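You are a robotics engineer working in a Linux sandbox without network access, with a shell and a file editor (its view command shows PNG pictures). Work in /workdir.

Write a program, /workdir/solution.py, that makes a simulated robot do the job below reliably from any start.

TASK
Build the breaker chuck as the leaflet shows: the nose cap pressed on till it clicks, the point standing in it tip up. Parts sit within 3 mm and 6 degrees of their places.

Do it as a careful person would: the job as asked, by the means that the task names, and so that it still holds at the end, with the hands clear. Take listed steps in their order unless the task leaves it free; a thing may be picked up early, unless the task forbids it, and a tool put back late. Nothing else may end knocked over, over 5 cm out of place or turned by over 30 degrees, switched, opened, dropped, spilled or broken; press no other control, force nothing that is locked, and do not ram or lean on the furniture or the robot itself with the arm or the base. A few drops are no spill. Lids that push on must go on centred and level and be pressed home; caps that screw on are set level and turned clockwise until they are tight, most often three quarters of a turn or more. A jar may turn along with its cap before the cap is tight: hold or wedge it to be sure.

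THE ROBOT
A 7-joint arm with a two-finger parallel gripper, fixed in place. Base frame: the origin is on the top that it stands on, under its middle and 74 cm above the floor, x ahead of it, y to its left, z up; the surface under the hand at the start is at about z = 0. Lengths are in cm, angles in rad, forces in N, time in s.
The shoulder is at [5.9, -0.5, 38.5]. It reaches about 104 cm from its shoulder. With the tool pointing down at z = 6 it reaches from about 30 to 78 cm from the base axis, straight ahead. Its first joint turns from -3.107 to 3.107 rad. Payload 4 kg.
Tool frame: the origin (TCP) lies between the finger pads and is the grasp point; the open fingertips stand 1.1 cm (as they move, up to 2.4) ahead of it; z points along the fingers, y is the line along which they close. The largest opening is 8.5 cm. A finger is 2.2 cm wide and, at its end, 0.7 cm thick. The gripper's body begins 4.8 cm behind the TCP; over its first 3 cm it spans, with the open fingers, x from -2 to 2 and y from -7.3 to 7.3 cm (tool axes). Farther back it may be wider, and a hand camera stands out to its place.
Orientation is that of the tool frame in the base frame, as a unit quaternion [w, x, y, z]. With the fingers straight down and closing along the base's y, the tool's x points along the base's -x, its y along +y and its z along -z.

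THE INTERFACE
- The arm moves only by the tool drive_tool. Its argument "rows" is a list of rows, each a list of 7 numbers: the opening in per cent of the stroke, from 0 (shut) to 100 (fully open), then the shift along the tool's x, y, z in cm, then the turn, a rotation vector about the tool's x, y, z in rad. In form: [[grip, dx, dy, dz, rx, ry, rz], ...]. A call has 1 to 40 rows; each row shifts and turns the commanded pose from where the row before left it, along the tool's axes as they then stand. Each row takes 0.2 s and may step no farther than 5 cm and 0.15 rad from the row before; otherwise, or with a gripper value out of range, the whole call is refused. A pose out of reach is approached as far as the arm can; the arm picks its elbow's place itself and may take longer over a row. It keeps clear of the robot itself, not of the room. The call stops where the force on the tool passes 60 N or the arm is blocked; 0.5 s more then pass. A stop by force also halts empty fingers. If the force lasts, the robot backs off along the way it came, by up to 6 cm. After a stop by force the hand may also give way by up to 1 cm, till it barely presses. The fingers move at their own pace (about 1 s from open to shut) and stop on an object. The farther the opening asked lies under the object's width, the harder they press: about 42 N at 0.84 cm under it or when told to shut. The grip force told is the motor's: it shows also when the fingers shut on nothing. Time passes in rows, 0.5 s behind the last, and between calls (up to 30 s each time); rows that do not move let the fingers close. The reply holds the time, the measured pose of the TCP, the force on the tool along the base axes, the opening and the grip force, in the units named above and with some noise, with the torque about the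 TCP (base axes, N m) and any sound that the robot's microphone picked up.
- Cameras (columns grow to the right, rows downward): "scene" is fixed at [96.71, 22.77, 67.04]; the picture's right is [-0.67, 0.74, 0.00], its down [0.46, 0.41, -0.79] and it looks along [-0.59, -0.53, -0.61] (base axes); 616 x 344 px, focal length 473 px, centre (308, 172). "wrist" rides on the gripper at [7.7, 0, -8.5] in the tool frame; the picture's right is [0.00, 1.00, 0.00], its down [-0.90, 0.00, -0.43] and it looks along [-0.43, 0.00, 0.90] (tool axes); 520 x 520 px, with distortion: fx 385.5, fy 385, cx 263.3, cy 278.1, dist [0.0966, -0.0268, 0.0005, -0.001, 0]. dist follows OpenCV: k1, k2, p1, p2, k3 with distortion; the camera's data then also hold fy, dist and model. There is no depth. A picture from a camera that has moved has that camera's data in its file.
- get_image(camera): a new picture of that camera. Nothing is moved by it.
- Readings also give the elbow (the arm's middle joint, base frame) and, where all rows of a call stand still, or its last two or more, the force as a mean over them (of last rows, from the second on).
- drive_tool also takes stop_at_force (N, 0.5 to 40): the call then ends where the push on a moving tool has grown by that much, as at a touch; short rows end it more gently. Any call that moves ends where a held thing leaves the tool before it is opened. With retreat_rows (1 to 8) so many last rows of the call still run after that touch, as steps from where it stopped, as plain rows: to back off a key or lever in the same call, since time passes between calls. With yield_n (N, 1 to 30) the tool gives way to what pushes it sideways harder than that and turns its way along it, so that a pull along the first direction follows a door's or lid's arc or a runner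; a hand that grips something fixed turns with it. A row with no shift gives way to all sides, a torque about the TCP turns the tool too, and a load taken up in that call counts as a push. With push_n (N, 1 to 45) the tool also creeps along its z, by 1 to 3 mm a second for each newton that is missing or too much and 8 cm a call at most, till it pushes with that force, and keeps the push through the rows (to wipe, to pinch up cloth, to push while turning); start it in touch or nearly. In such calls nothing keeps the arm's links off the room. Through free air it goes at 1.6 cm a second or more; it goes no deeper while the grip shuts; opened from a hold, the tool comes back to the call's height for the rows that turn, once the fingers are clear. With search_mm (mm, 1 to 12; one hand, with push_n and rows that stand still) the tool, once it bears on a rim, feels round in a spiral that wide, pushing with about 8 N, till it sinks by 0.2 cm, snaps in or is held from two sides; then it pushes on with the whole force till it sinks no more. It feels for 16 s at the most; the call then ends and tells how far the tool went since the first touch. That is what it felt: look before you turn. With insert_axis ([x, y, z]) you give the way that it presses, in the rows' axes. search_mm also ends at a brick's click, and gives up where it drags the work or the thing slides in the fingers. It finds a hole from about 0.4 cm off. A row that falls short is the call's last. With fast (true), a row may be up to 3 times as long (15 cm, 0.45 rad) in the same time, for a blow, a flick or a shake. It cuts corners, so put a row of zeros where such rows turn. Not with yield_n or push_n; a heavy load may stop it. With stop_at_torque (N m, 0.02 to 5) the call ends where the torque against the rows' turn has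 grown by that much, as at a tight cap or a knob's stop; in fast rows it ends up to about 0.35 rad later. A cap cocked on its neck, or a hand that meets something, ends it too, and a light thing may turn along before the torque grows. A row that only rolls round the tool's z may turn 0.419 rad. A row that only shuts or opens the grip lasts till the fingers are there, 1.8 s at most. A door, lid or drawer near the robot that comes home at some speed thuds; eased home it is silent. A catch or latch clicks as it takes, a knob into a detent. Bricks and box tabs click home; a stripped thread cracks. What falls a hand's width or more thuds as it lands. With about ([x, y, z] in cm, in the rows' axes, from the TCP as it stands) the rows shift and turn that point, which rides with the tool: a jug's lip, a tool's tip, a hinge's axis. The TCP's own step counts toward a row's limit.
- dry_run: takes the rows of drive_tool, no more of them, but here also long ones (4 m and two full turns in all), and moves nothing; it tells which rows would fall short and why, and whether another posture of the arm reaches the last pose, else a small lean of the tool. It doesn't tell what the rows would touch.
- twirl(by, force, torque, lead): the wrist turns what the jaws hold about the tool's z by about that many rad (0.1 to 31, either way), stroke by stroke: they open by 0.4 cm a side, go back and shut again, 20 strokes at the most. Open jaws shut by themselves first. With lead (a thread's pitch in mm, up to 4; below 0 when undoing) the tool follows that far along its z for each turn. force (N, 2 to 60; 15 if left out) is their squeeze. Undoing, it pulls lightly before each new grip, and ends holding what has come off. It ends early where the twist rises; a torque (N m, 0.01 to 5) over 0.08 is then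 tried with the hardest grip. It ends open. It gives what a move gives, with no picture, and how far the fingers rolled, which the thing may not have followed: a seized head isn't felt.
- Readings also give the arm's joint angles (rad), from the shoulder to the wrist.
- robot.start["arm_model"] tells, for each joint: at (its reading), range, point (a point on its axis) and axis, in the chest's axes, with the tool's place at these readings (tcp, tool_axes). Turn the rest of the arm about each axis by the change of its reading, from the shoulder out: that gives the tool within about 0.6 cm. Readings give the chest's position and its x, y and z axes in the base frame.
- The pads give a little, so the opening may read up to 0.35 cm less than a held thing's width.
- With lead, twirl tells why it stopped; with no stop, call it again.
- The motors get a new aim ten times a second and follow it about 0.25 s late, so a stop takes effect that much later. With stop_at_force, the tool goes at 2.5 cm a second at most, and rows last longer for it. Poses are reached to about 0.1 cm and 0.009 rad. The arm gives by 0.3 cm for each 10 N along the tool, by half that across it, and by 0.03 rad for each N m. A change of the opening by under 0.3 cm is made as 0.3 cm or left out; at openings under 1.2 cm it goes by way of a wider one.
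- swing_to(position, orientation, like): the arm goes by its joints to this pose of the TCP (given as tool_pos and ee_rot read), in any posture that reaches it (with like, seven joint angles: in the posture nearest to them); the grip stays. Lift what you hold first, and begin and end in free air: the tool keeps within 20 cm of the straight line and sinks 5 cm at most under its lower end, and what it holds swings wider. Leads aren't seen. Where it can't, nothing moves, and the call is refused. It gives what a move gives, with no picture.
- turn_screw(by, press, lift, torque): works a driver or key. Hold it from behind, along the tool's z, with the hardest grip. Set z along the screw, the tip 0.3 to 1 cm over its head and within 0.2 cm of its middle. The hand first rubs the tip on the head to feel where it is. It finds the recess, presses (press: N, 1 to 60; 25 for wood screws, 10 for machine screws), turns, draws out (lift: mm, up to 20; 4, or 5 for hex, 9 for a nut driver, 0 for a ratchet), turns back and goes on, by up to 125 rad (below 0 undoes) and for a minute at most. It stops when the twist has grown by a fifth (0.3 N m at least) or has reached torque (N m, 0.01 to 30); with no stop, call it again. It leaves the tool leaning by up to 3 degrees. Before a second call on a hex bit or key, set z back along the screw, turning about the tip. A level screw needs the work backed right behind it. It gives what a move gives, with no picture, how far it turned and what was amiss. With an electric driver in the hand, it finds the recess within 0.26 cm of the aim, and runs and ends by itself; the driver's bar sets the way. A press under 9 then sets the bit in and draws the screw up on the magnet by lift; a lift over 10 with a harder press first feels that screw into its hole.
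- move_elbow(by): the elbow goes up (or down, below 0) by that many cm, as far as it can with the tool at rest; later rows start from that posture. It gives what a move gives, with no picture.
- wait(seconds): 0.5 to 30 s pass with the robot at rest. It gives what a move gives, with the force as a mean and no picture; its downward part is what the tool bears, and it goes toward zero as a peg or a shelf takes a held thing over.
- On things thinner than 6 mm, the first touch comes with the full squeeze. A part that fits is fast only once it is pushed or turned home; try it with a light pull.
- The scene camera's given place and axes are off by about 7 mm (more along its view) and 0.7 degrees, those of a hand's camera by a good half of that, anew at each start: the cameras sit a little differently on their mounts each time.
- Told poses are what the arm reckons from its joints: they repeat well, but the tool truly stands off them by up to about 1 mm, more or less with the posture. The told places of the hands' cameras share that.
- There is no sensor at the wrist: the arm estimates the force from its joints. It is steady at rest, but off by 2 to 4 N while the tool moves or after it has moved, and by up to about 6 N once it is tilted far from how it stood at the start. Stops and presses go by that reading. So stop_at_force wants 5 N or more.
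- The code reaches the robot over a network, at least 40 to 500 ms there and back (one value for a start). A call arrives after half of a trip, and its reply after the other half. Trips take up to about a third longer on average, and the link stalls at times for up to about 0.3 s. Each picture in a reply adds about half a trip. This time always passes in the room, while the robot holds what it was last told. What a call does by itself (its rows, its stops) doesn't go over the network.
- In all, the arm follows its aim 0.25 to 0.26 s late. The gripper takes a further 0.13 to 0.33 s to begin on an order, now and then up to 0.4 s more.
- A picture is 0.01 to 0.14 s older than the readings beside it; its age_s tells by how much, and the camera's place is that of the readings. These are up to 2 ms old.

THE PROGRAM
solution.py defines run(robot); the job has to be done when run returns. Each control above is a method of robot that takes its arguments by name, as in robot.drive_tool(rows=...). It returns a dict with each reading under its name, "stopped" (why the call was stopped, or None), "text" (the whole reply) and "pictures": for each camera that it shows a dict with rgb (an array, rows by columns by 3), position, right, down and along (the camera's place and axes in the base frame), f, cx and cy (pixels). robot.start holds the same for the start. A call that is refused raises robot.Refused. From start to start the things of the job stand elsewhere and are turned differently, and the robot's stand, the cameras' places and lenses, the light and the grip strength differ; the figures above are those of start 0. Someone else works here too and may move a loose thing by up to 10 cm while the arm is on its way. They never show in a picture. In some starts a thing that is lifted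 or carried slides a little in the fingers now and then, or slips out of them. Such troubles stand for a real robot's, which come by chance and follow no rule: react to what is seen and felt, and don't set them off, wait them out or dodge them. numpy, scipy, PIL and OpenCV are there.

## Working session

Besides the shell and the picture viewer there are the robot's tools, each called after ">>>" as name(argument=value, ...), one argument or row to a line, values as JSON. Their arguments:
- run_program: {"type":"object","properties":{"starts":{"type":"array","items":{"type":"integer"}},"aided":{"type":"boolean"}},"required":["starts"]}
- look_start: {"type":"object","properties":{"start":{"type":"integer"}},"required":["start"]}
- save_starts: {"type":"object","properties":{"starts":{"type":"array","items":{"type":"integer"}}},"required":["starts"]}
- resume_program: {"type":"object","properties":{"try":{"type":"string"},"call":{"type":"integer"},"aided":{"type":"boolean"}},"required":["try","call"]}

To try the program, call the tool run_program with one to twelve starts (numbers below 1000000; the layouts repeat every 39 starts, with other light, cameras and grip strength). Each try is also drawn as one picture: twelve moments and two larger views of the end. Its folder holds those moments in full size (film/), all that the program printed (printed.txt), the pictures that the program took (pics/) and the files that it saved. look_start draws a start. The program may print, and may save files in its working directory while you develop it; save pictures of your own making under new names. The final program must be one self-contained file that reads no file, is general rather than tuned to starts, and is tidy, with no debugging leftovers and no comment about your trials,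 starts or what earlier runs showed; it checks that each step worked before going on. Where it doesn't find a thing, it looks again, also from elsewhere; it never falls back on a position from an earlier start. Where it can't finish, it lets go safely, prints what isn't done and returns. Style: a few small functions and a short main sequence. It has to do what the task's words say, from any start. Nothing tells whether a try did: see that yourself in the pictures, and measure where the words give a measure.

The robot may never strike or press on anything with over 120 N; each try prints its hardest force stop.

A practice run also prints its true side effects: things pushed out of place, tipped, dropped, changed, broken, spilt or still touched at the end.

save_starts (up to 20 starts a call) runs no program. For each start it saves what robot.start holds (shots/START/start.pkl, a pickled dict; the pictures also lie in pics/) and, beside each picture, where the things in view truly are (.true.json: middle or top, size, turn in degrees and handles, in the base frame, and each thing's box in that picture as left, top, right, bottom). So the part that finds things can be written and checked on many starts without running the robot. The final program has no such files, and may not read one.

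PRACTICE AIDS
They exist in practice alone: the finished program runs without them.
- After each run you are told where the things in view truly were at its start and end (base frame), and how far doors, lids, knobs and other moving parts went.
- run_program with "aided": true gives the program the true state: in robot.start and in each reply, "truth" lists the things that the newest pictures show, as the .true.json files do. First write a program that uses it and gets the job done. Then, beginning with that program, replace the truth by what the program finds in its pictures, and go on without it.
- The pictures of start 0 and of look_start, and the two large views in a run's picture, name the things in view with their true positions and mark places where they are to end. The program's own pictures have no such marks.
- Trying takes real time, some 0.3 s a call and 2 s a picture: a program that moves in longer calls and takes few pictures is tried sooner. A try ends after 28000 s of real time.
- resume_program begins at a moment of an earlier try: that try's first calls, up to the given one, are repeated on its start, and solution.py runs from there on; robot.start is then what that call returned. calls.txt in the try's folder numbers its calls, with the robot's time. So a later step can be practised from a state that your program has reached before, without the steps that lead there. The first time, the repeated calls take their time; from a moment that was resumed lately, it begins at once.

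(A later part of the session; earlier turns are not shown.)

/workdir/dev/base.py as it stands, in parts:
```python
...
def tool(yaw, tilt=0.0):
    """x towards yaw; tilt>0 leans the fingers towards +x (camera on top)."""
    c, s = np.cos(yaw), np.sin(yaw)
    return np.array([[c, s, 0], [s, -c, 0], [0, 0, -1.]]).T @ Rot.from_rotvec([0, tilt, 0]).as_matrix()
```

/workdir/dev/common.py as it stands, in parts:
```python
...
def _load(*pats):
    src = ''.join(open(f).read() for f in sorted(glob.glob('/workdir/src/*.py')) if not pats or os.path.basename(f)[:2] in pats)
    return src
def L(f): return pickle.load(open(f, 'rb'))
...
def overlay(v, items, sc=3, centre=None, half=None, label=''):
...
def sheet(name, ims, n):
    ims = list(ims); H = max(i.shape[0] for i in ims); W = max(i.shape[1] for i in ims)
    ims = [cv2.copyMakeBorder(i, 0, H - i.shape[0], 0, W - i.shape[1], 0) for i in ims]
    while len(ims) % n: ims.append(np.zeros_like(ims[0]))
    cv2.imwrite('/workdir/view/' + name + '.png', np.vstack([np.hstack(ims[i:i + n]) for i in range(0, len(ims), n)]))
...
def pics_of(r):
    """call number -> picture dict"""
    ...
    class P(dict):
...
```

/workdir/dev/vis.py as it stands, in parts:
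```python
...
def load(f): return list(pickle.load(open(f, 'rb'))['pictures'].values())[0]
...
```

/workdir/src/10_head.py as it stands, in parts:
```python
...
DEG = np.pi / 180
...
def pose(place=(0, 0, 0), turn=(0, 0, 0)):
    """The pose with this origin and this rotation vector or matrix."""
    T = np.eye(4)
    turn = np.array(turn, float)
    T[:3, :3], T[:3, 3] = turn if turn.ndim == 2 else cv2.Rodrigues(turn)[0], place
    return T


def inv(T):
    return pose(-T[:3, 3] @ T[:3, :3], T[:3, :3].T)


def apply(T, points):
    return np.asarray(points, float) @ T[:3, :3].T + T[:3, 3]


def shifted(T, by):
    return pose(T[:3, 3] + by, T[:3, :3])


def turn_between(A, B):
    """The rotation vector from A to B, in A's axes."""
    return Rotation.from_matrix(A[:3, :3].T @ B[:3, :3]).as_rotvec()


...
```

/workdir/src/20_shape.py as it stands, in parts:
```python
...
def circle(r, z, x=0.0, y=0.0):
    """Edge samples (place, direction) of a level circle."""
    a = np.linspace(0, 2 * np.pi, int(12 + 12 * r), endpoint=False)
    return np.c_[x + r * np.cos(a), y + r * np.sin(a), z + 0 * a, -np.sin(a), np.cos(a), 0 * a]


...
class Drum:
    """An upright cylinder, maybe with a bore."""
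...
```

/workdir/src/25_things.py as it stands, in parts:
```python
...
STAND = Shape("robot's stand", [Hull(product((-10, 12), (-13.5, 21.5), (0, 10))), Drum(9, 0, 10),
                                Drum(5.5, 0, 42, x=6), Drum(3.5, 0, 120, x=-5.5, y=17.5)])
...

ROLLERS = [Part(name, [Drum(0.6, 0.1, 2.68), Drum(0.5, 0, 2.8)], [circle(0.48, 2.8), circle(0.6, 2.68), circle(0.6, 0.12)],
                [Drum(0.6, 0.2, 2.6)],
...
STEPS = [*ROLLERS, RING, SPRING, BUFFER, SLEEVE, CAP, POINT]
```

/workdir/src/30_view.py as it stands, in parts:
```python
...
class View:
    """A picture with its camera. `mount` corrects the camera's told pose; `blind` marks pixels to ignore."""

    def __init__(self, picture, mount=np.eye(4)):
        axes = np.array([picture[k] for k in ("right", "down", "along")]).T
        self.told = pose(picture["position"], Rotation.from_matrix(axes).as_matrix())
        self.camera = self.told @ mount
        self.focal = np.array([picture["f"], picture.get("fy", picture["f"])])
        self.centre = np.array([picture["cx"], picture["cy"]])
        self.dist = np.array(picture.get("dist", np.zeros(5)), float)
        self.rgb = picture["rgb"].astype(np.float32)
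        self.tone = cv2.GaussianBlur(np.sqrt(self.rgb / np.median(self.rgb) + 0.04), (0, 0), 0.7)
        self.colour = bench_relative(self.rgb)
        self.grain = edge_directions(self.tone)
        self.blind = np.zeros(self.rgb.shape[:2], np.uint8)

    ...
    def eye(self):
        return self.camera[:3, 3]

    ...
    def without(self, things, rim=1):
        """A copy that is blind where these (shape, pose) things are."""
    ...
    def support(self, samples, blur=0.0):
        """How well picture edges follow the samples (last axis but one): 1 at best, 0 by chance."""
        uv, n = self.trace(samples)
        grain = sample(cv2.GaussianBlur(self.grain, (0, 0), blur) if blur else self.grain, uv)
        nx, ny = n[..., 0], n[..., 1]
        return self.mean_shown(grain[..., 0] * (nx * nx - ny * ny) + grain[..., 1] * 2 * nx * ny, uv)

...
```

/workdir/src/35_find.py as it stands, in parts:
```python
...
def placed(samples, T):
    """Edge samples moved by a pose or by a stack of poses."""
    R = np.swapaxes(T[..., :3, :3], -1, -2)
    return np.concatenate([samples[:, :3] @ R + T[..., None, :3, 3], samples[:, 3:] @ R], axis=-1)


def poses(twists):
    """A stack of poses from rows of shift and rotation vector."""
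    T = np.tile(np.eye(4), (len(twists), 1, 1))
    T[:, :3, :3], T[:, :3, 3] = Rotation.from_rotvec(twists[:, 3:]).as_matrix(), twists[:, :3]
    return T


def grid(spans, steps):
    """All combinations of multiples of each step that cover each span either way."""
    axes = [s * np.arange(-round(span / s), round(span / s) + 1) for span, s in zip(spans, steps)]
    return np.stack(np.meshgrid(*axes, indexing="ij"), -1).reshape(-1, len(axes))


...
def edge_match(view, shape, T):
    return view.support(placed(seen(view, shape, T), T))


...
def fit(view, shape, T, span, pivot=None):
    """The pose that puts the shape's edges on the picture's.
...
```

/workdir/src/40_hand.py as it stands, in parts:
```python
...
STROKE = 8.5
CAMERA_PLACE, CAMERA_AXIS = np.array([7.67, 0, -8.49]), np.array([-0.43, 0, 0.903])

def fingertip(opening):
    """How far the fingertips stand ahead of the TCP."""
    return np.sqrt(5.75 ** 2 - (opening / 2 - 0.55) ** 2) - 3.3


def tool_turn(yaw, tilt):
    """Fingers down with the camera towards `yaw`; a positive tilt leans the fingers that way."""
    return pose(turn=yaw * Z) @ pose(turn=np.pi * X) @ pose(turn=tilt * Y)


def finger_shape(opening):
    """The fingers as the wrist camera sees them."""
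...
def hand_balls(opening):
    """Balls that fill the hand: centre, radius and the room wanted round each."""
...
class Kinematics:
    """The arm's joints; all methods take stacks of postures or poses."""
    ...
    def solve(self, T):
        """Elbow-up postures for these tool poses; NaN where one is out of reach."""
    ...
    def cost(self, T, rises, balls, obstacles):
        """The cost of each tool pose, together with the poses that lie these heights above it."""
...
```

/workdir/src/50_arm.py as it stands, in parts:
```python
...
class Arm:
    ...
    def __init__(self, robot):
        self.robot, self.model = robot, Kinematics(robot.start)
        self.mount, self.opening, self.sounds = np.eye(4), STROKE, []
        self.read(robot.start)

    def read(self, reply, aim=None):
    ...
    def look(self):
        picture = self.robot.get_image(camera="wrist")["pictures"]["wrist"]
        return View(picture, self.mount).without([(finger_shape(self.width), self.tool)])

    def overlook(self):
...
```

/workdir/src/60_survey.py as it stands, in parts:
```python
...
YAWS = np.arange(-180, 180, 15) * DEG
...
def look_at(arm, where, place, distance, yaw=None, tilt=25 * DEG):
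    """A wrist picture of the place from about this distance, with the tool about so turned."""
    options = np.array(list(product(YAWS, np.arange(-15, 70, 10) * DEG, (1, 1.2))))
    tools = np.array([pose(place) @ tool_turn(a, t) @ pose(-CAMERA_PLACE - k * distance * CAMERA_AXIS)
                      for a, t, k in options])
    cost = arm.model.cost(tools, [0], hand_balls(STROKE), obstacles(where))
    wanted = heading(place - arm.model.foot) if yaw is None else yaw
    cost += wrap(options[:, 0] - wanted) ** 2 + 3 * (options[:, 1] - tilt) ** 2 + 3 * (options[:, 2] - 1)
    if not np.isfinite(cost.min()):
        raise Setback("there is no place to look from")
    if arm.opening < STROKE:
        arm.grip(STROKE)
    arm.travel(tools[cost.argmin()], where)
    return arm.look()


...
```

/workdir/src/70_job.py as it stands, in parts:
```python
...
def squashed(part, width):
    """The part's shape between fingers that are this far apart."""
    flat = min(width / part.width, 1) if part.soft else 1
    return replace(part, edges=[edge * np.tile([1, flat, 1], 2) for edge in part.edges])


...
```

View /workdir/view/a.png

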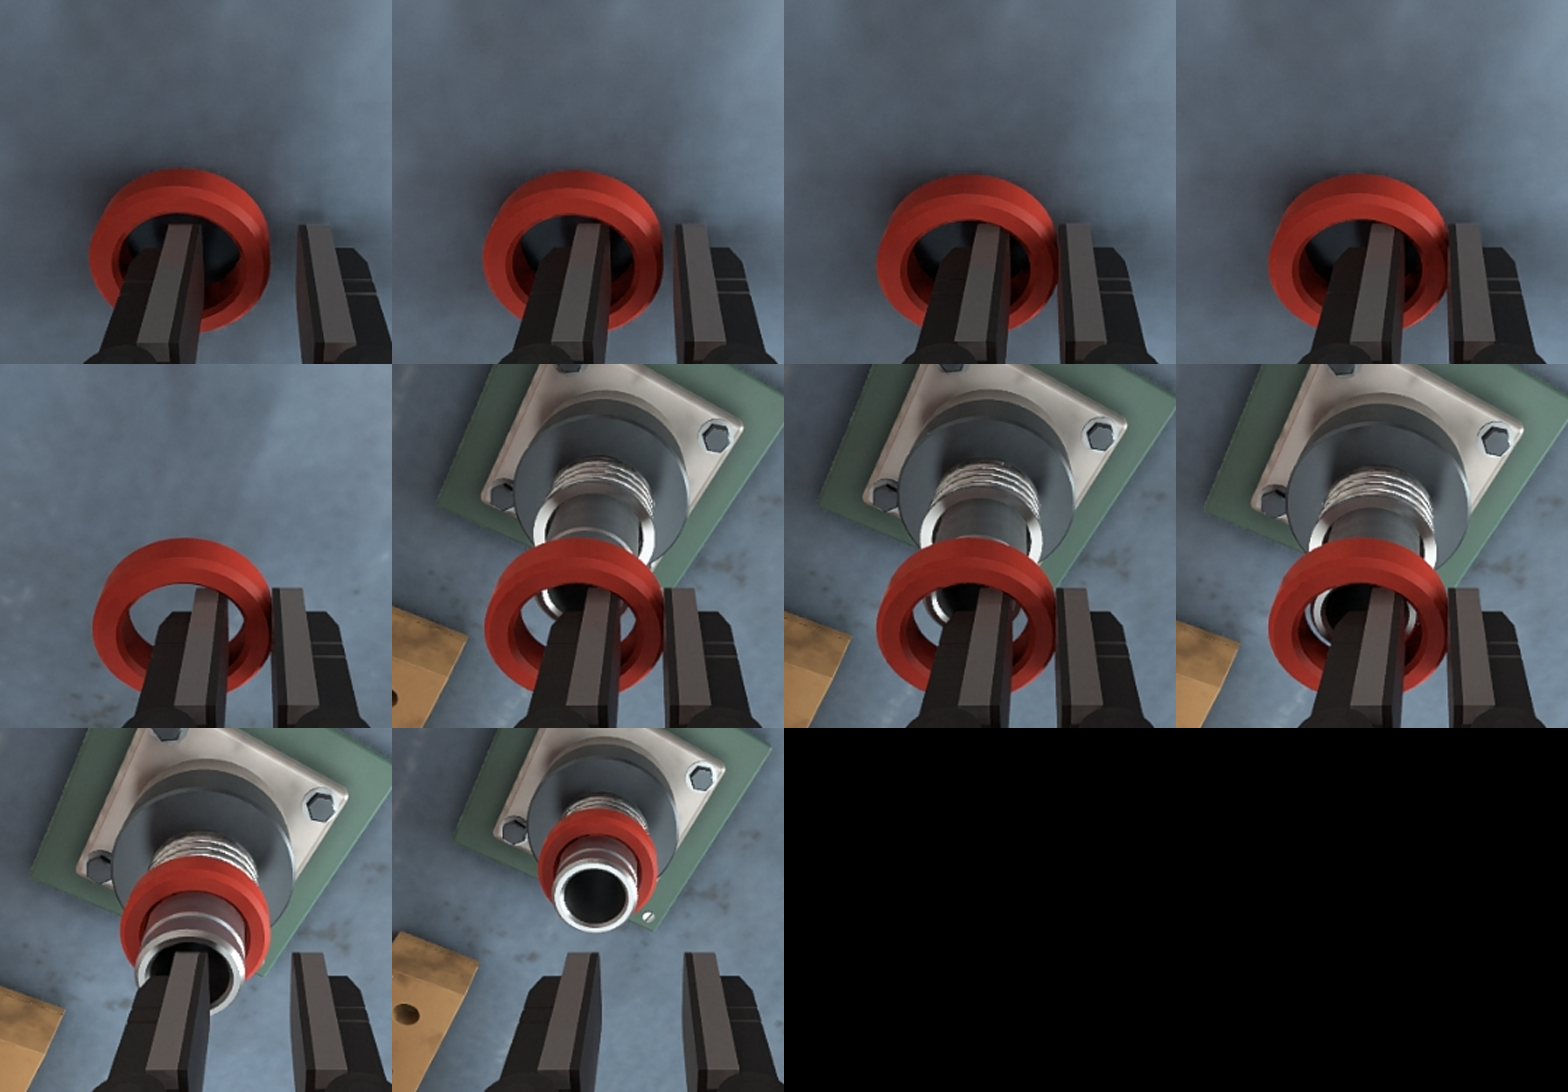

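```bash
cd /workdir && cat dev/lay.py; python - <<'EOF'
import sys; sys.path.insert(0,'dev')
from common import *
import common, json
exec(common._load())
for s in range(39):
    st=L(f'shots/{s}/start.pkl'); K=Kinematics(st)
    T=[]
    for f in glob.glob(f'shots/{s}/pics/*.true.json'):
        j=json.load(open(f)); T+= j if isinstance(j,list) else j.get('things',j)
    out=[]
    for nm in ('buffer','cap'):
        b=[t for t in T if nm in t['name']]
        if not b: out.append(f'{nm} -'); continue
        c=np.array(b[0]['centre']); r=np.linalg.norm((c-K.foot)[:2])
        ok=[]
        for tilt in (0,6,12,24,-12,-24):
            tools=np.array([pose(c+2.4*Z)@tool_turn(a,tilt*DEG) for a in YAWS])
            ok.append(round(float(K.cost(tools,[0,3,6],hand_balls(2),[(STAND,np.eye(4))]).min()),1))
        out.append(f'{nm} r={r:.0f} {ok}')
    print(s,*out)
EOF
```

```text
import json, numpy as np, pickle
def truth(i):
    out = {}
    for c in ('scene','wrist'):
        T = json.load(open(f'/workdir/shots/{i}/pics/000_{c}.true.json'))['things']
        for t in T:
            out[(t['name'], tuple(t['centre']))] = t
    return list(out.values())
if __name__ == '__main__':
  for i in range(39):
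    T = truth(i); s = pickle.load(open(f'/workdir/shots/{i}/start.pkl','rb'))
    g = lambda n: [t for t in T if n in t['name']]
    f = lambda n: ' '.join('(%4.0f,%4.0f)' % tuple(t['centre'][:2]) for t in g(n)) or '    none   '
    lf = g('chuck leaflet'); pt = g('point')
    print(f'{i:2d} tool', np.round(s['tool_pos']).astype(int), 'cam', np.round(s['pictures']['scene']['position']).astype(int), 'leaf', f('chuck leaflet'), lf[0]['yaw'] if lf else '', 'pt', f('point'), pt[0]['yaw'] if pt else '', 'ring', f('locking ring'), 'spr', f('coil spring'), 'buf', f('buffer'), 'slv', f('grip sleeve'), 'cap', f('nose cap'), len(g('locking roller')), len(T))
0 buffer r=44 [0.0, 0.2, 0.3, 0.3, 0.0, 0.0] cap r=37 [0.6, 0.4, 0.3, 0.8, 0.0, 0.0]
1 buffer r=69 [0.0, 0.0, 0.0, 0.2, 0.1, 0.2] cap r=43 [0.0, 0.2, 0.3, 0.3, 0.0, 0.0]
2 buffer r=32 [1.6, 1.9, 1.9, 1.9, 0.0, 0.0] cap r=68 [0.0, 0.0, 0.0, 0.2, 0.1, 0.2]
3 buffer r=69 [0.0, 0.0, 0.0, 0.1, 0.1, 0.2] cap r=42 [0.0, 0.2, 0.3, 0.3, 0.0, 0.0]
4 buffer r=39 [0.3, 0.3, 0.3, 0.5, 0.0, 0.0] cap r=28 [2.6, 2.8, 4.2, inf, 0.4, 0.0]
5 buffer r=70 [0.0, 0.0, 0.0, 0.1, 0.2, 0.2] cap r=53 [0.0, 0.0, 0.2, 0.3, 0.0, 0.0]
6 buffer r=44 [0.0, 0.2, 0.3, 0.3, 0.0, 0.0] cap r=81 [inf, inf, inf, 0.0, inf, 0.3]
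7 buffer r=57 [0.0, 0.0, 0.1, 0.3, 0.0, 0.0] cap r=63 [0.0, 0.0, 0.0, 0.2, 0.0, 0.1]
8 buffer r=66 [0.0, 0.0, 0.0, 0.2, 0.1, 0.1] cap r=33 [1.4, 1.5, 1.2, 1.6, 0.0, 0.0]
9 buffer r=54 [0.0, 0.0, 0.2, 0.3, 0.0, 0.0] cap r=61 [0.0, 0.0, 0.0, 0.3, 0.0, 0.1]
10 buffer r=52 [0.0, 0.0, 0.2, 0.3, 0.0, 0.0] cap r=25 [inf, 3.9, inf, inf, 1.0, 0.0]
11 buffer r=53 [0.0, 0.0, 0.2, 0.3, 0.0, 0.0] cap r=28 [2.4, 2.8, inf, inf, 0.2, 0.0]
12 buffer r=53 [0.0, 0.0, 0.2, 0.3, 0.0, 0.0] cap r=63 [0.0, 0.0, 0.0, 0.2, 0.0, 0.1]
13 buffer r=43 [0.0, 0.2, 0.3, 0.3, 0.0, 0.0] cap r=64 [0.0, 0.0, 0.0, 0.2, 0.0, 0.1]
14 buffer r=61 [0.0, 0.0, 0.0, 0.3, 0.0, 0.1] cap r=43 [0.0, 0.2, 0.3, 0.3, 0.0, 0.0]
15 buffer r=66 [0.0, 0.0, 0.0, 0.2, 0.1, 0.1] cap r=40 [0.3, 0.3, 0.3, 0.4, 0.0, 0.0]
16 buffer r=82 [inf, inf, inf, 0.0, inf, 0.3] cap r=68 [0.0, 0.0, 0.0, 0.2, 0.1, 0.2]
17 buffer r=69 [0.0, 0.0, 0.0, 0.2, 0.1, 0.2] cap r=60 [0.0, 0.0, 0.0, 0.3, 0.0, 0.1]
18 buffer r=61 [0.0, 0.0, 0.0, 0.3, 0.0, 0.1] cap r=36 [0.8, 0.5, 0.4, 1.0, 0.0, 0.0]
19 buffer r=67 [0.0, 0.0, 0.0, 0.2, 0.1, 0.2] cap r=41 [0.1, 0.2, 0.3, 0.3, 0.0, 0.0]
20 buffer r=81 [inf, inf, inf, 0.0, inf, 0.3] cap r=56 [0.0, 0.0, 0.1, 0.3, 0.0, 0.0]
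21 buffer r=52 [0.0, 0.0, 0.2, 0.3, 0.0, 0.0] cap r=53 [0.0, 0.0, 0.2, 0.3, 0.0, 0.0]
22 buffer r=64 [0.0, 0.0, 0.0, 0.2, 0.0, 0.1] cap r=46 [0.0, 0.2, 0.3, 0.3, 0.0, 0.0]
23 buffer r=68 [0.0, 0.0, 0.0, 0.2, 0.1, 0.2] cap r=33 [1.4, 1.5, 1.3, 1.6, 0.0, 0.0]
24 buffer r=79 [inf, inf, 1.2, 0.0, 2.7, 0.3] cap r=35 [0.9, 0.6, 0.5, 1.1, 0.0, 0.0]
25 buffer r=44 [0.0, 0.2, 0.3, 0.3, 0.0, 0.0] cap r=57 [0.0, 0.0, 0.0, 0.3, 0.0, 0.0]
26 buffer r=46 [0.0, 0.2, 0.3, 0.3, 0.0, 0.0] cap r=30 [1.9, 2.3, 2.3, 2.2, 0.0, 0.0]
27 buffer r=36 [0.7, 0.4, 0.3, 0.9, 0.0, 0.0] cap r=36 [0.7, 0.5, 0.4, 1.0, 0.0, 0.0]
28 buffer r=54 [0.0, 0.0, 0.2, 0.3, 0.0, 0.0] cap r=43 [0.0, 0.2, 0.3, 0.3, 0.0, 0.0]
29 buffer r=74 [inf, 0.0, 0.0, 0.0, 0.2, 0.2] cap r=29 [2.3, 2.4, 2.5, inf, 0.1, 0.0]
30 buffer r=71 [0.1, 0.0, 0.0, 0.1, 0.2, 0.2] cap r=52 [0.0, 0.0, 0.2, 0.3, 0.0, 0.0]
31 buffer r=37 [0.5, 0.3, 0.3, 0.7, 0.0, 0.0] cap r=79 [inf, inf, 1.3, 0.0, 2.9, 0.3]
32 buffer r=81 [inf, inf, inf, 0.0, inf, 0.3] cap r=64 [0.0, 0.0, 0.0, 0.2, 0.0, 0.1]
33 buffer r=51 [0.0, 0.0, 0.2, 0.3, 0.0, 0.0] cap r=53 [0.0, 0.0, 0.2, 0.3, 0.0, 0.0]
34 buffer r=65 [0.0, 0.0, 0.0, 0.2, 0.1, 0.1] cap r=37 [0.5, 0.3, 0.3, 0.7, 0.0, 0.0]
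35 buffer r=72 [0.5, 0.0, 0.0, 0.0, 0.2, 0.2] cap r=20 [inf, inf, inf, 4.6, inf, 0.7]
36 buffer r=43 [0.0, 0.2, 0.3, 0.3, 0.0, 0.0] cap r=40 [0.3, 0.3, 0.3, 0.4, 0.0, 0.0]
37 buffer r=67 [0.0, 0.0, 0.0, 0.2, 0.1, 0.2] cap r=51 [0.0, 0.0, 0.2, 0.3, 0.0, 0.0]
38 buffer r=67 [0.0, 0.0, 0.0, 0.2, 0.1, 0.2] cap r=44 [0.0, 0.2, 0.3, 0.3, 0.0, 0.0]
```

```bash
cd /workdir && cat > dev/h2.py <<'EOF'
from common import *
import common
exec(common._load())
ims=[]
for d in sorted(glob.glob('runs/010_*')):
    R=L(d+'/records.pkl'); P=pics_of(d); first={}; cnt={}
    for r in R:
        if r['kind']!='hand' or 'roller' not in r['part']: continue
        part=[p for p in STEPS if p.name==r['part']][0]
        first.setdefault(part.name,r['hold']); cnt[part.name]=cnt.get(part.name,0)+1
        if cnt[part.name] not in (2,3): continue
        v=View(P[r['n']], r['mount']).without([(finger_shape(r['width']), r['tool'])])
        T=r['tool']@first[part.name]
        out=[];dr=[]
        for z,rs,name in ((2.8,np.arange(.38,.56,.01),'top'),(0.12,[.6],'foot')):
            best=(-9,)
            for rad in rs:
                c=circle(rad,z); c=np.vstack([c,placed(c,pose(turn=.17*Z))])
                if name=='foot': c=c[(apply(inv(T),v.eye)[:2]@c[:,:2].T)>0.3*np.linalg.norm(apply(inv(T),v.eye)[:2])*.6]
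                G=grid([0,.2,.3,0,0,0],[1,.02,.02,1,1,1])
                s=v.support(placed(c,T@poses(G)))
                if s.max()>best[0]: best=(s.max(),rad,G[s.argmax()][1:3],placed(c,T@poses(G)[s.argmax()]))
            out.append(f'{name} {best[0]:.2f} r {best[1]:.2f} dy,dz {best[2].round(2)}'); dr.append(best[3])
        print(d,r['n'],*out,r['mount'][:3,3].round(2))
        ims.append(overlay(v,dr,4,T[:3,3]+1.4*Z,200,f"{d} {r['n']}"))
sheet('a',ims[:12],4)
EOF
python dev/h2.py
```

```text
runs/010_start0 30 top 0.79 r 0.43 dy,dz [0.06 0.  ] foot 0.89 r 0.60 dy,dz [0.1  0.06] [ 0.31 -0.22 -0.09]
runs/010_start0 33 top 0.77 r 0.44 dy,dz [ 0.02 -0.18] foot 0.66 r 0.60 dy,dz [ 0.06 -0.2 ] [ 0.31 -0.22 -0.09]
runs/010_start1 26 top 0.79 r 0.43 dy,dz [-0.1  -0.22] foot 0.70 r 0.60 dy,dz [-0.1  -0.12] [ 0.09  0.18 -0.36]
runs/010_start1 29 top 0.76 r 0.46 dy,dz [-0.12 -0.22] foot 0.51 r 0.60 dy,dz [ 0.1  -0.18] [ 0.09  0.18 -0.36]
runs/010_start2 27 top 0.79 r 0.44 dy,dz [-0.1   0.02] foot 0.72 r 0.60 dy,dz [-0.04  0.04] [0.16 0.01 0.71]
runs/010_start2 30 top 0.87 r 0.45 dy,dz [-0.2   0.06] foot 0.98 r 0.60 dy,dz [-0.12  0.08] [0.16 0.01 0.71]
runs/010_start2 50 top 0.93 r 0.45 dy,dz [-0.14  0.06] foot 0.55 r 0.60 dy,dz [-0.1   0.08] [0.16 0.01 0.71]
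runs/010_start2 53 top 0.72 r 0.44 dy,dz [0.04 0.04] foot 0.82 r 0.60 dy,dz [0.12 0.06] [0.16 0.01 0.71]
runs/010_start3 27 top 0.78 r 0.46 dy,dz [-0.18  0.02] foot 0.91 r 0.60 dy,dz [-0.06  0.04] [-0.24 -0.01  0.44]
runs/010_start3 30 top 0.80 r 0.46 dy,dz [-0.2  -0.06] foot 0.98 r 0.60 dy,dz [-0.12  0.02] [-0.24 -0.01  0.44]
runs/010_start3 50 top 0.95 r 0.44 dy,dz [-0.2   0.02] foot 0.56 r 0.60 dy,dz [-0.1   0.06] [-0.24 -0.01  0.44]
runs/010_start3 53 top 0.69 r 0.46 dy,dz [0.08 0.1 ] foot 0.99 r 0.60 dy,dz [0.16 0.1 ] [-0.24 -0.01  0.44]
runs/010_start4 27 top 0.77 r 0.44 dy,dz [-0.16 -0.06] foot 0.86 r 0.60 dy,dz [-0.1  -0.02] [-0.06 -0.09  0.21]
runs/010_start4 30 top 0.86 r 0.45 dy,dz [-0.18 -0.04] foot 0.99 r 0.60 dy,dz [-0.12  0.  ] [-0.06 -0.09  0.21]
runs/010_start4 51 top 0.95 r 0.45 dy,dz [-0.14 -0.12] foot 0.61 r 0.60 dy,dz [-0.1  -0.08] [-0.06 -0.09  0.21]
runs/010_start4 54 top 0.80 r 0.44 dy,dz [ 0.02 -0.16] foot 0.92 r 0.60 dy,dz [ 0.02 -0.12] [-0.06 -0.09  0.21]
runs/010_start5 27 top 0.82 r 0.43 dy,dz [0.04 0.  ] foot 0.87 r 0.60 dy,dz [0.04 0.06] [-0.03  0.33  0.6 ]
runs/010_start5 30 top 0.71 r 0.43 dy,dz [0.04 0.02] foot 0.97 r 0.60 dy,dz [0.02 0.08] [-0.03  0.33  0.6 ]
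runs/010_start5 51 top 0.97 r 0.46 dy,dz [ 0.06 -0.02] foot 0.69 r 0.60 dy,dz [0.04 0.  ] [-0.03  0.33  0.6 ]
runs/010_start5 55 top 0.75 r 0.45 dy,dz [-0.02 -0.2 ] foot 0.69 r 0.60 dy,dz [ 0.1  -0.26] [-0.03  0.33  0.6 ]
```

View /workdir/view/a.png

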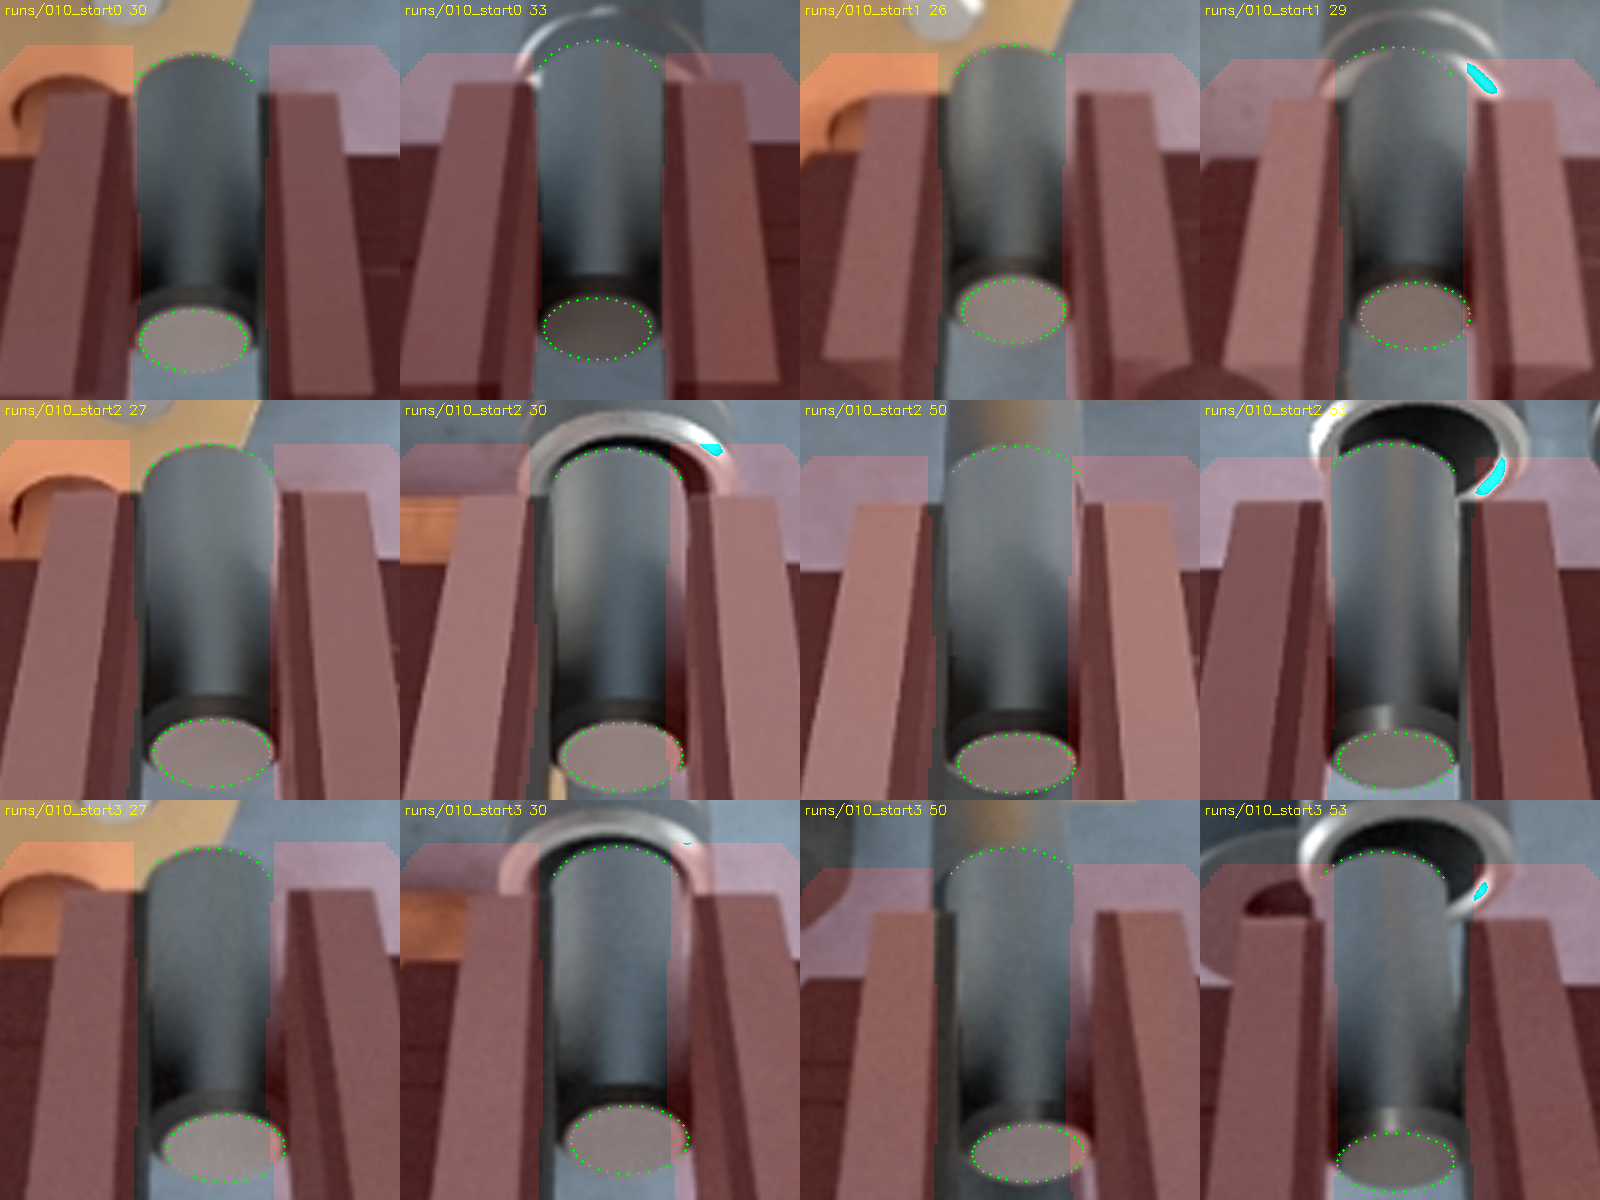

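```bash
cd /workdir && cat > dev/h3.py <<'EOF'
from common import *
import common
exec(common._load())
np.set_printoptions(precision=3,suppress=True,linewidth=200)
for d in ['runs/010_start3','runs/010_start2']:
    R=L(d+'/records.pkl'); P=pics_of(d); calls={int(l.split()[0]):l.split()[3] for l in open(d+'/calls.txt') if l[0].isdigit()}
    st=L(f'shots/{d[-1]}/start.pkl'); w,x,y,z=st['ee_rot']
    M0=inv(pose(st['tool_pos'],Rotation.from_quat([x,y,z,w]).as_matrix()))@View(st['pictures']['wrist']).told
    print(M0)
    for r in R:
        if r['kind']!='hand': continue
        p=P[r['n']]; v=View(p); D=inv(r['tool'])@v.told@inv(M0)
        print(r['n'],calls[r['n']-1],D[:3,3],turn_between(np.eye(4),D)/DEG,p.get('age_s'))
print({k:v for k,v in p.items() if k!='rgb'})
EOF
python dev/h3.py | head -60
```

```text
[[ 0.001 -0.902 -0.431  7.667]
 [ 1.     0.001 -0.001 -0.11 ]
 [ 0.001 -0.431  0.902 -8.475]
 [ 0.     0.     0.     1.   ]]
24 drive_tool [0.003 0.244 0.005] [-0.161  0.023  0.037] 0.03
27 drive_tool [ 0.048  0.203 -0.034] [-0.028 -0.045  0.012] 0.03
30 swing_to [-0.007  0.231 -0.021] [-0.196 -0.07   0.068] 0.051
33 drive_tool [ 0.02   0.255 -0.041] [-0.069 -0.017  0.041] 0.029
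47 drive_tool [-0.012  0.204 -0.021] [-0.034  0.028  0.054] 0.031
50 drive_tool [ 0.05   0.278 -0.032] [0.002 0.042 0.021] 0.028
53 swing_to [-0.024  0.004 -0.04 ] [-0.004  0.057 -0.008] 0.022
56 drive_tool [-0.022 -0.036  0.009] [0.084 0.025 0.079] 0.028
58 drive_tool [-0.034 -0.014 -0.026] [-0.044  0.081  0.096] 0.026
60 drive_tool [ 0.005 -0.021 -0.014] [-0.033 -0.028  0.077] 0.024
65 drive_tool [-0.028  0.024  0.   ] [-0.147  0.043  0.073] 0.023
70 drive_tool [-0.031  0.026  0.021] [-0.084  0.03   0.057] 0.025
[[-0.    -0.903 -0.429  7.71 ]
 [ 1.     0.    -0.001 -0.11 ]
 [ 0.001 -0.429  0.903 -8.49 ]
 [ 0.     0.     0.     1.   ]]
24 drive_tool [-0.111  0.193 -0.02 ] [-0.135 -0.176  0.015] 0.079
27 drive_tool [-0.073  0.196 -0.006] [-0.01  -0.136 -0.011] 0.102
30 swing_to [-0.068  0.266 -0.061] [-0.04  -0.137  0.042] 0.1
33 drive_tool [-0.038  0.235 -0.014] [-0.037 -0.118  0.061] 0.089
47 drive_tool [-0.063  0.198 -0.02 ] [-0.104 -0.187  0.058] 0.107
50 drive_tool [-0.057  0.211 -0.   ] [-0.118 -0.181  0.048] 0.083
53 swing_to [-0.042  0.037  0.007] [ 0.061 -0.008 -0.045] 0.08
56 drive_tool [-0.016 -0.     0.005] [ 0.062 -0.026 -0.035] 0.095
72 drive_tool [-0.097  0.194 -0.045] [-0.082 -0.174 -0.021] 0.095
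75 drive_tool [-0.068  0.196 -0.049] [-0.116 -0.173 -0.055] 0.088
78 swing_to [-0.065  0.182  0.006] [-0.171 -0.285 -0.078] 0.084
80 drive_tool [-0.042  0.202 -0.048] [-0.167 -0.142  0.019] 0.083
96 drive_tool [-0.092  0.203 -0.057] [-0.005 -0.211  0.008] 0.084
99 drive_tool [-0.039  0.204 -0.067] [-0.069 -0.201  0.015] 0.075
104 swing_to [-0.014  0.226 -0.032] [-0.13  -0.152 -0.059] 0.1
106 drive_tool [-0.019  0.245 -0.048] [-0.146 -0.153 -0.055] 0.078
123 drive_tool [-0.153  0.079 -0.037] [-0.032 -0.078  0.049] 0.097
126 drive_tool [-0.144  0.077 -0.024] [-0.014 -0.069  0.065] 0.079
130 swing_to [-0.077  0.202 -0.06 ] [-0.004 -0.171  0.059] 0.094
132 drive_tool [-0.107  0.183 -0.025] [ 0.02  -0.29   0.073] 0.089
135 drive_tool [-0.115  0.19  -0.016] [-0.029 -0.18   0.093] 0.101
154 drive_tool [-0.061  0.223 -0.019] [-0.081 -0.244 -0.007] 0.098
157 drive_tool [-0.062  0.23  -0.011] [-0.037 -0.169 -0.009] 0.107
160 swing_to [-0.097  0.198 -0.047] [-0.098 -0.137  0.053] 0.101
162 drive_tool [-0.113  0.217 -0.06 ] [-0.14  -0.173 -0.003] 0.098
167 drive_tool [-0.052  0.182 -0.006] [-0.062 -0.16   0.062] 0.088
172 drive_tool [-0.103  0.212 -0.037] [-0.136 -0.226  0.018] 0.079
{'position': [48.81, 38.0, 25.35], 'right': [0.6268, -0.7793, -0.0001], 'down': [-0.7548, -0.607, 0.2489], 'along': [-0.194, -0.1559, -0.9685], 'f': 385.5, 'cx': 263.3, 'cy': 278.1, 'fy': 385.0, 'dist': [0.0966, -0.0268, 0.0005, -0.001, 0], 'model': 'radial', 'age_s': 0.079, 'file': 'runs/010_start2/pics/205_wrist.png'}
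```

```bash
cd /workdir && cat > dev/h3.py <<'EOF'
from common import *
import common
exec(common._load())
np.set_printoptions(precision=3,suppress=True,linewidth=200)
for d in sorted(glob.glob('runs/010_*')):
    R=L(d+'/records.pkl'); P=pics_of(d)
    A=[];b=[];rot=[];pos=[]
    for r in R:
        if r['kind'] not in('hand','check'): continue
        p=P[r['n']]; v=View(p); T=r['tool']
        A.append(np.c_[T[:3,:3],np.eye(3)]); b.append(v.told[:3,3]-T[:3,3]); rot.append(Rotation.from_matrix((inv(T)@v.told)[:3,:3]).as_rotvec()); pos.append(v.told[:3,3]-apply(T,[7.7,0,-8.5]))
    A=np.vstack(A); b=np.concatenate(b)
    x=np.linalg.solve(A.T@A+np.diag([.1,.1,.1,0,0,0]),A.T@b+.1*np.array([7.7,0,-8.5,0,0,0])); print(d,x,(A@x-b).reshape(-1,3).std(0),np.mean(rot,0),np.std(rot,0),'| e',np.mean(pos,0),np.std(pos,0))
for s in range(12):
    st=L(f'shots/{s}/start.pkl'); w,x,y,z=st['ee_rot']; T=pose(st['tool_pos'],Rotation.from_quat([x,y,z,w]).as_matrix())
    v=View(st['pictures']['wrist']); print(s,v.told[:3,3]-apply(T,[7.7,0,-8.5]),(inv(T)@v.told)[:3,2], np.array(st['chest position']), np.array(st['arm_model']['tcp'])+st['chest position']-T[:3,3])
EOF
python dev/h3.py; cat start0/pics/000_wrist.json
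```

```text
runs/010_start0 [ 7.668 -0.016 -8.492  0.102 -0.     0.   ] [0.005 0.02  0.021] [-0.348 -0.349  1.542] [0.001 0.001 0.001] | e [ 0.091  0.006 -0.001] [0.035 0.02  0.021]
runs/010_start1 [ 7.658 -0.015 -8.487  0.    -0.099 -0.021] [0.028 0.016 0.033] [-0.351 -0.349  1.542] [0.001 0.    0.001] | e [-0.046 -0.095 -0.025] [0.028 0.02  0.032]
runs/010_start2 [ 7.69  -0.007 -8.46   0.015 -0.1    0.034] [0.032 0.024 0.029] [-0.35  -0.35   1.543] [0.002 0.001 0.001] | e [ 0.011 -0.096 -0.005] [0.034 0.025 0.029]
runs/010_start3 [ 7.683  0.004 -8.459  0.037 -0.108  0.042] [0.022 0.023 0.018] [-0.349 -0.349  1.543] [0.001 0.001 0.001] | e [ 0.04  -0.109  0.014] [0.038 0.024 0.021]
runs/010_start4 [ 7.689 -0.001 -8.47  -0.079 -0.05   0.014] [0.02  0.027 0.025] [-0.349 -0.35   1.544] [0.001 0.002 0.001] | e [-0.082 -0.048 -0.015] [0.023 0.028 0.025]
runs/010_start5 [ 7.689  0.001 -8.461 -0.076  0.021  0.016] [0.019 0.022 0.024] [-0.349 -0.349  1.542] [0.001 0.001 0.001] | e [-0.078  0.019 -0.022] [0.022 0.022 0.024]
0 [ 0.08  0.05 -0.02] [-0.43   0.001  0.903] [ 0.01 -0.   38.46] [ 0.01  0.03 -0.02]
1 [-0.01 -0.11 -0.01] [-0.43   0.     0.903] [ 0.    0.   38.49] [ 0.   -0.01  0.01]
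2 [-0.01 -0.11 -0.01] [-0.429 -0.001  0.903] [-0.01 -0.   38.49] [-0.02  0.    0.01]
3 [ 0.033 -0.11  -0.025] [-0.431 -0.001  0.902] [ 0.01 -0.   38.46] [ 0.02  0.01 -0.03]
4 [-0.043 -0.04  -0.025] [-0.43   0.001  0.903] [ 0.01 -0.01 38.47] [ 0.02 -0.03 -0.03]
5 [-0.06  0.03 -0.01] [-0.43   0.     0.903] [ 0.01 -0.   38.48] [0.01 0.01 0.01]
6 [ 0.07 -0.05  0.01] [-0.43   0.002  0.903] [-0.    0.02 38.49] [0.   0.04 0.02]
7 [ 0.11 -0.04  0.01] [-0.431 -0.001  0.902] [ 0.01  0.02 38.46] [ 0.01  0.   -0.01]
8 [ 0.08  -0.045 -0.01 ] [-0.43  -0.002  0.903] [ 0.01 -0.01 38.48] [ 0.01 -0.04  0.02]
9 [-0.023 -0.04  -0.025] [-0.429  0.     0.903] [ 0.   -0.01 38.48] [0.02 0.   0.02]
10 [-0.02 -0.1  -0.05] [-0.431  0.001  0.902] [ 0.01 -0.01 38.48] [-0.01 -0.02 -0.01]
11 [ 0.09   0.095 -0.01 ] [-0.431 -0.001  0.902] [ 0.   -0.01 38.49] [ 0.   -0.03  0.01]
{"position": [40.09, -25.96, 43.82], "right": [0.0014, 1.0, 0.0013], "down": [0.903, -0.0019, 0.4297], "along": [0.4297, 0.0005, -0.903], "f": 385.5, "cx": 263.3, "cy": 278.1, "fy": 385.0, "dist": [0.0966, -0.0268, 0.0005, -0.001, 0], "model": "radial", "age_s": 0.097}
```

```bash
cd /workdir && python - <<'EOF'
p='/workdir/src/25_things.py'; s=open(p).read()
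s=s.replace("[Drum(0.6, 0.1, 2.68), Drum(0.5, 0, 2.8)], [circle(0.48, 2.8), circle(0.6, 2.68), circle(0.6, 0.12)]","[Drum(0.6, 0.15, 2.65), Drum(0.47, 0, 2.8)], [circle(0.45, 2.8), circle(0.6, 2.65), circle(0.6, 0.15)]")
open(p,'w').write(s)
p='/workdir/src/40_hand.py'; s=open(p).read()
s=s.replace("CAMERA_PLACE, CAMERA_AXIS = np.array([7.67, 0, -8.49]), np.array([-0.43, 0, 0.903])","CAMERA = pose([7.68, 0, -8.48], -0.4443 * Y) @ pose(turn=np.pi / 2 * Z)     # in the tool's frame")
open(p,'w').write(s)
p='/workdir/src/60_survey.py'; s=open(p).read()
s=s.replace("pose(-CAMERA_PLACE - k * distance * CAMERA_AXIS)","pose(-apply(CAMERA, k * distance * Z))")
open(p,'w').write(s)
p='/workdir/src/30_view.py'; s=open(p).read()
s=s.replace('''    """A picture with its camera. `mount` corrects the camera's told pose; `blind` marks pixels to ignore."""

    def __init__(self, picture, mount=np.eye(4)):
        axes = np.array([picture[k] for k in ("right", "down", "along")]).T
        self.told = pose(picture["position"], Rotation.from_matrix(axes).as_matrix())
        self.camera = self.told @ mount
''','''    """A picture with its camera's pose and lens. `blind` marks the pixels to ignore."""

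    def __init__(self, picture):
        axes = np.array([picture[k] for k in ("right", "down", "along")]).T
        self.camera = pose(picture["position"], Rotation.from_matrix(axes).as_matrix())
''')
open(p,'w').write(s)
p='/workdir/src/50_arm.py'; s=open(p).read()
s=s.replace('''        picture = self.robot.get_image(camera="wrist")["pictures"]["wrist"]
        return View(picture, self.mount).without([(finger_shape(self.width), self.tool)])
''','''        """A wrist picture. The camera's told pose, less its steady offset, is the finest reading of the tool's."""
        view = View(self.robot.get_image(camera="wrist")["pictures"]["wrist"])
        told = view.camera @ inv(CAMERA)
        self.offsets.append(self.tool[:3, 3] - told[:3, 3])
        self.tool = shifted(told, np.median(self.offsets, axis=0))
        view.camera = self.tool @ self.mount
        return view.without([(finger_shape(self.width), self.tool)])
''')
s=s.replace("self.mount, self.opening, self.sounds = np.eye(4), STROKE, []","self.mount, self.opening, self.sounds, self.offsets = CAMERA, STROKE, [], []")
open(p,'w').write(s)
EOF
cat > dev/h4.py <<'EOF'
from common import *
import common
exec(common._load())
np.set_printoptions(precision=2,suppress=True,linewidth=200)
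print(CAMERA)
for d in sorted(glob.glob('runs/010_*')):
    R=L(d+'/records.pkl'); P=pics_of(d); first={}; cnt={}
    H=[r for r in R if r['kind']=='hand']
    e=np.mean([r['tool'][:3,3]-(View(P[r['n']]).camera@inv(CAMERA))[:3,3] for r in H],0)
    for r in H:
        part=[p for p in STEPS if p.name==r['part']][0]
        first.setdefault(part.name,r['hold']); cnt[part.name]=cnt.get(part.name,0)+1
        if cnt[part.name] not in (2,3,4) or sys.argv[1] not in part.name: continue
        v=View(P[r['n']]); tool=shifted(v.camera@inv(CAMERA),e); v.camera=tool@CAMERA@r['mount']; v=v.without([(finger_shape(r['width']), tool)])
        hold=first[part.name]; pivot=tool@pose((fingertip(part.width)-1.1)*Z); pivot[:3,:3]=(tool@hold)[:3,:3]@pose(turn=turn_between(hold,hold)*0)[:3,:3]
        pivot=pose(pivot[:3,3],np.c_[np.cross(tool[:3,1],(tool@hold)[:3,2]),tool[:3,1],(tool@hold)[:3,2]])
        shape=squashed(part,r['width'])
        still=fit(v,shape,tool@hold,[0.15,0.1,0.06,0.003,0.008,0],pivot)
        slid=fit(v,shape,tool@hold,[0.3,0.1,0.8,0.003,0.2,0],pivot)
        D=[inv(pivot)@T@inv(hold)@inv(tool)@pivot for T in (still,slid)]
        print(d[5:],r['n'],*[x for M in D for x in (M[:3,3],round(turn_between(np.eye(4),M)[1]/DEG,1))],np.array([edge_match(v,shape,T) for T in (still,slid)]))
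EOF
python dev/h4.py roller
```

```text
[[ 0.   -0.9  -0.43  7.68]
 [ 1.    0.    0.    0.  ]
 [ 0.   -0.43  0.9  -8.48]
 [ 0.    0.    0.    1.  ]]
010_start0 30 [-0.03  0.02 -0.1 ] -0.0 [-0.02  0.02 -0.12] -0.5 [0.63 0.62]
010_start0 33 [-0.15  0.02 -0.02] -0.1 [-0.06  0.01 -0.09] -0.3 [0.58 0.57]
010_start0 36 [-0.16  0.01 -0.01] -0.1 [-0.06  0.01 -0.09] -0.2 [0.52 0.52]
010_start1 26 [-0.2   0.01 -0.11] -0.1 [-0.05 -0.01 -0.25] -1.3 [0.51 0.55]
010_start1 29 [-0.24  0.   -0.1 ] -0.0 [-0.05 -0.01 -0.24] -0.1 [0.39 0.41]
010_start1 32 [-0.19 -0.   -0.11] -0.1 [-0.02 -0.   -0.27] -0.7 [0.42 0.46]
010_start2 27 [-0.03  0.02  0.01] 0.0 [-0.11  0.02  0.06] -0.1 [0.55 0.56]
010_start2 30 [-0.04  0.02  0.01] 0.0 [-0.09  0.02  0.05] 0.1 [0.68 0.68]
010_start2 33 [-0.03  0.01  0.01] 0.0 [-0.08  0.01  0.05] 0.3 [0.49 0.51]
010_start2 50 [0.05 0.02 0.01] 0.0 [-0.07  0.02  0.09] 0.9 [0.6  0.64]
010_start2 53 [0.05 0.02 0.01] 0.0 [-0.05  0.02  0.07] 0.6 [0.63 0.62]
010_start2 56 [0.04 0.02 0.01] 0.0 [-0.05  0.02  0.07] 0.4 [0.5  0.47]
010_start3 27 [-0.    0.04  0.01] -0.0 [-0.1   0.04  0.07] -0.3 [0.54 0.53]
010_start3 30 [-0.13  0.04 -0.01] -0.0 [-0.24  0.04  0.03] -1.3 [0.59 0.56]
010_start3 33 [-0.01  0.03 -0.08] -0.0 [ 0.01  0.03 -0.1 ] -0.3 [0.44 0.45]
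010_start3 50 [ 0.05  0.04 -0.  ] 0.0 [-0.06  0.03  0.07] 0.7 [0.56 0.55]
010_start3 53 [-0.    0.03  0.01] 0.0 [-0.08  0.02  0.07] 0.8 [0.57 0.56]
010_start3 56 [-0.1   0.06  0.01] -0.0 [0.05 0.03 0.23] 12.2 [0.26 0.51]
010_start4 27 [-0.11  0.06 -0.02] -0.0 [-0.05  0.06 -0.07] -0.3 [0.49 0.5 ]
010_start4 30 [-0.12  0.07 -0.01] -0.0 [-0.09  0.06 -0.04] 0.0 [0.62 0.63]
010_start4 33 [-0.1   0.07 -0.09] -0.0 [-0.05  0.07 -0.14] -0.3 [0.54 0.53]
010_start4 51 [-0.13  0.06 -0.  ] -0.0 [-0.17  0.06 -0.01] -1.0 [0.68 0.67]
010_start4 54 [-0.14  0.06 -0.01] -0.1 [-0.06  0.05 -0.07] -0.1 [0.67 0.67]
010_start4 57 [-0.14  0.06 -0.01] -0.1 [-0.04  0.06 -0.09] -0.3 [0.52 0.5 ]
010_start5 27 [-0.07  0.01 -0.01] -0.1 [-0.23  0.    0.06] -2.3 [0.52 0.62]
010_start5 30 [-0.08  0.01 -0.01] -0.1 [-0.18  0.01  0.03] -1.7 [0.63 0.66]
010_start5 33 [-0.09  0.01  0.  ] -0.0 [-0.11  0.01  0.01] -0.6 [0.48 0.49]
010_start5 51 [-0.1   0.01  0.  ] -0.0 [-0.28  0.01  0.09] -2.2 [0.72 0.71]
010_start5 55 [-0.12  0.   -0.  ] -0.0 [-0.14  0.    0.  ] -0.5 [0.6  0.59]
010_start5 58 [-0.1  0.  -0. ] -0.0 [-0.19 -0.    0.04] -1.0 [0.57 0.56]
```

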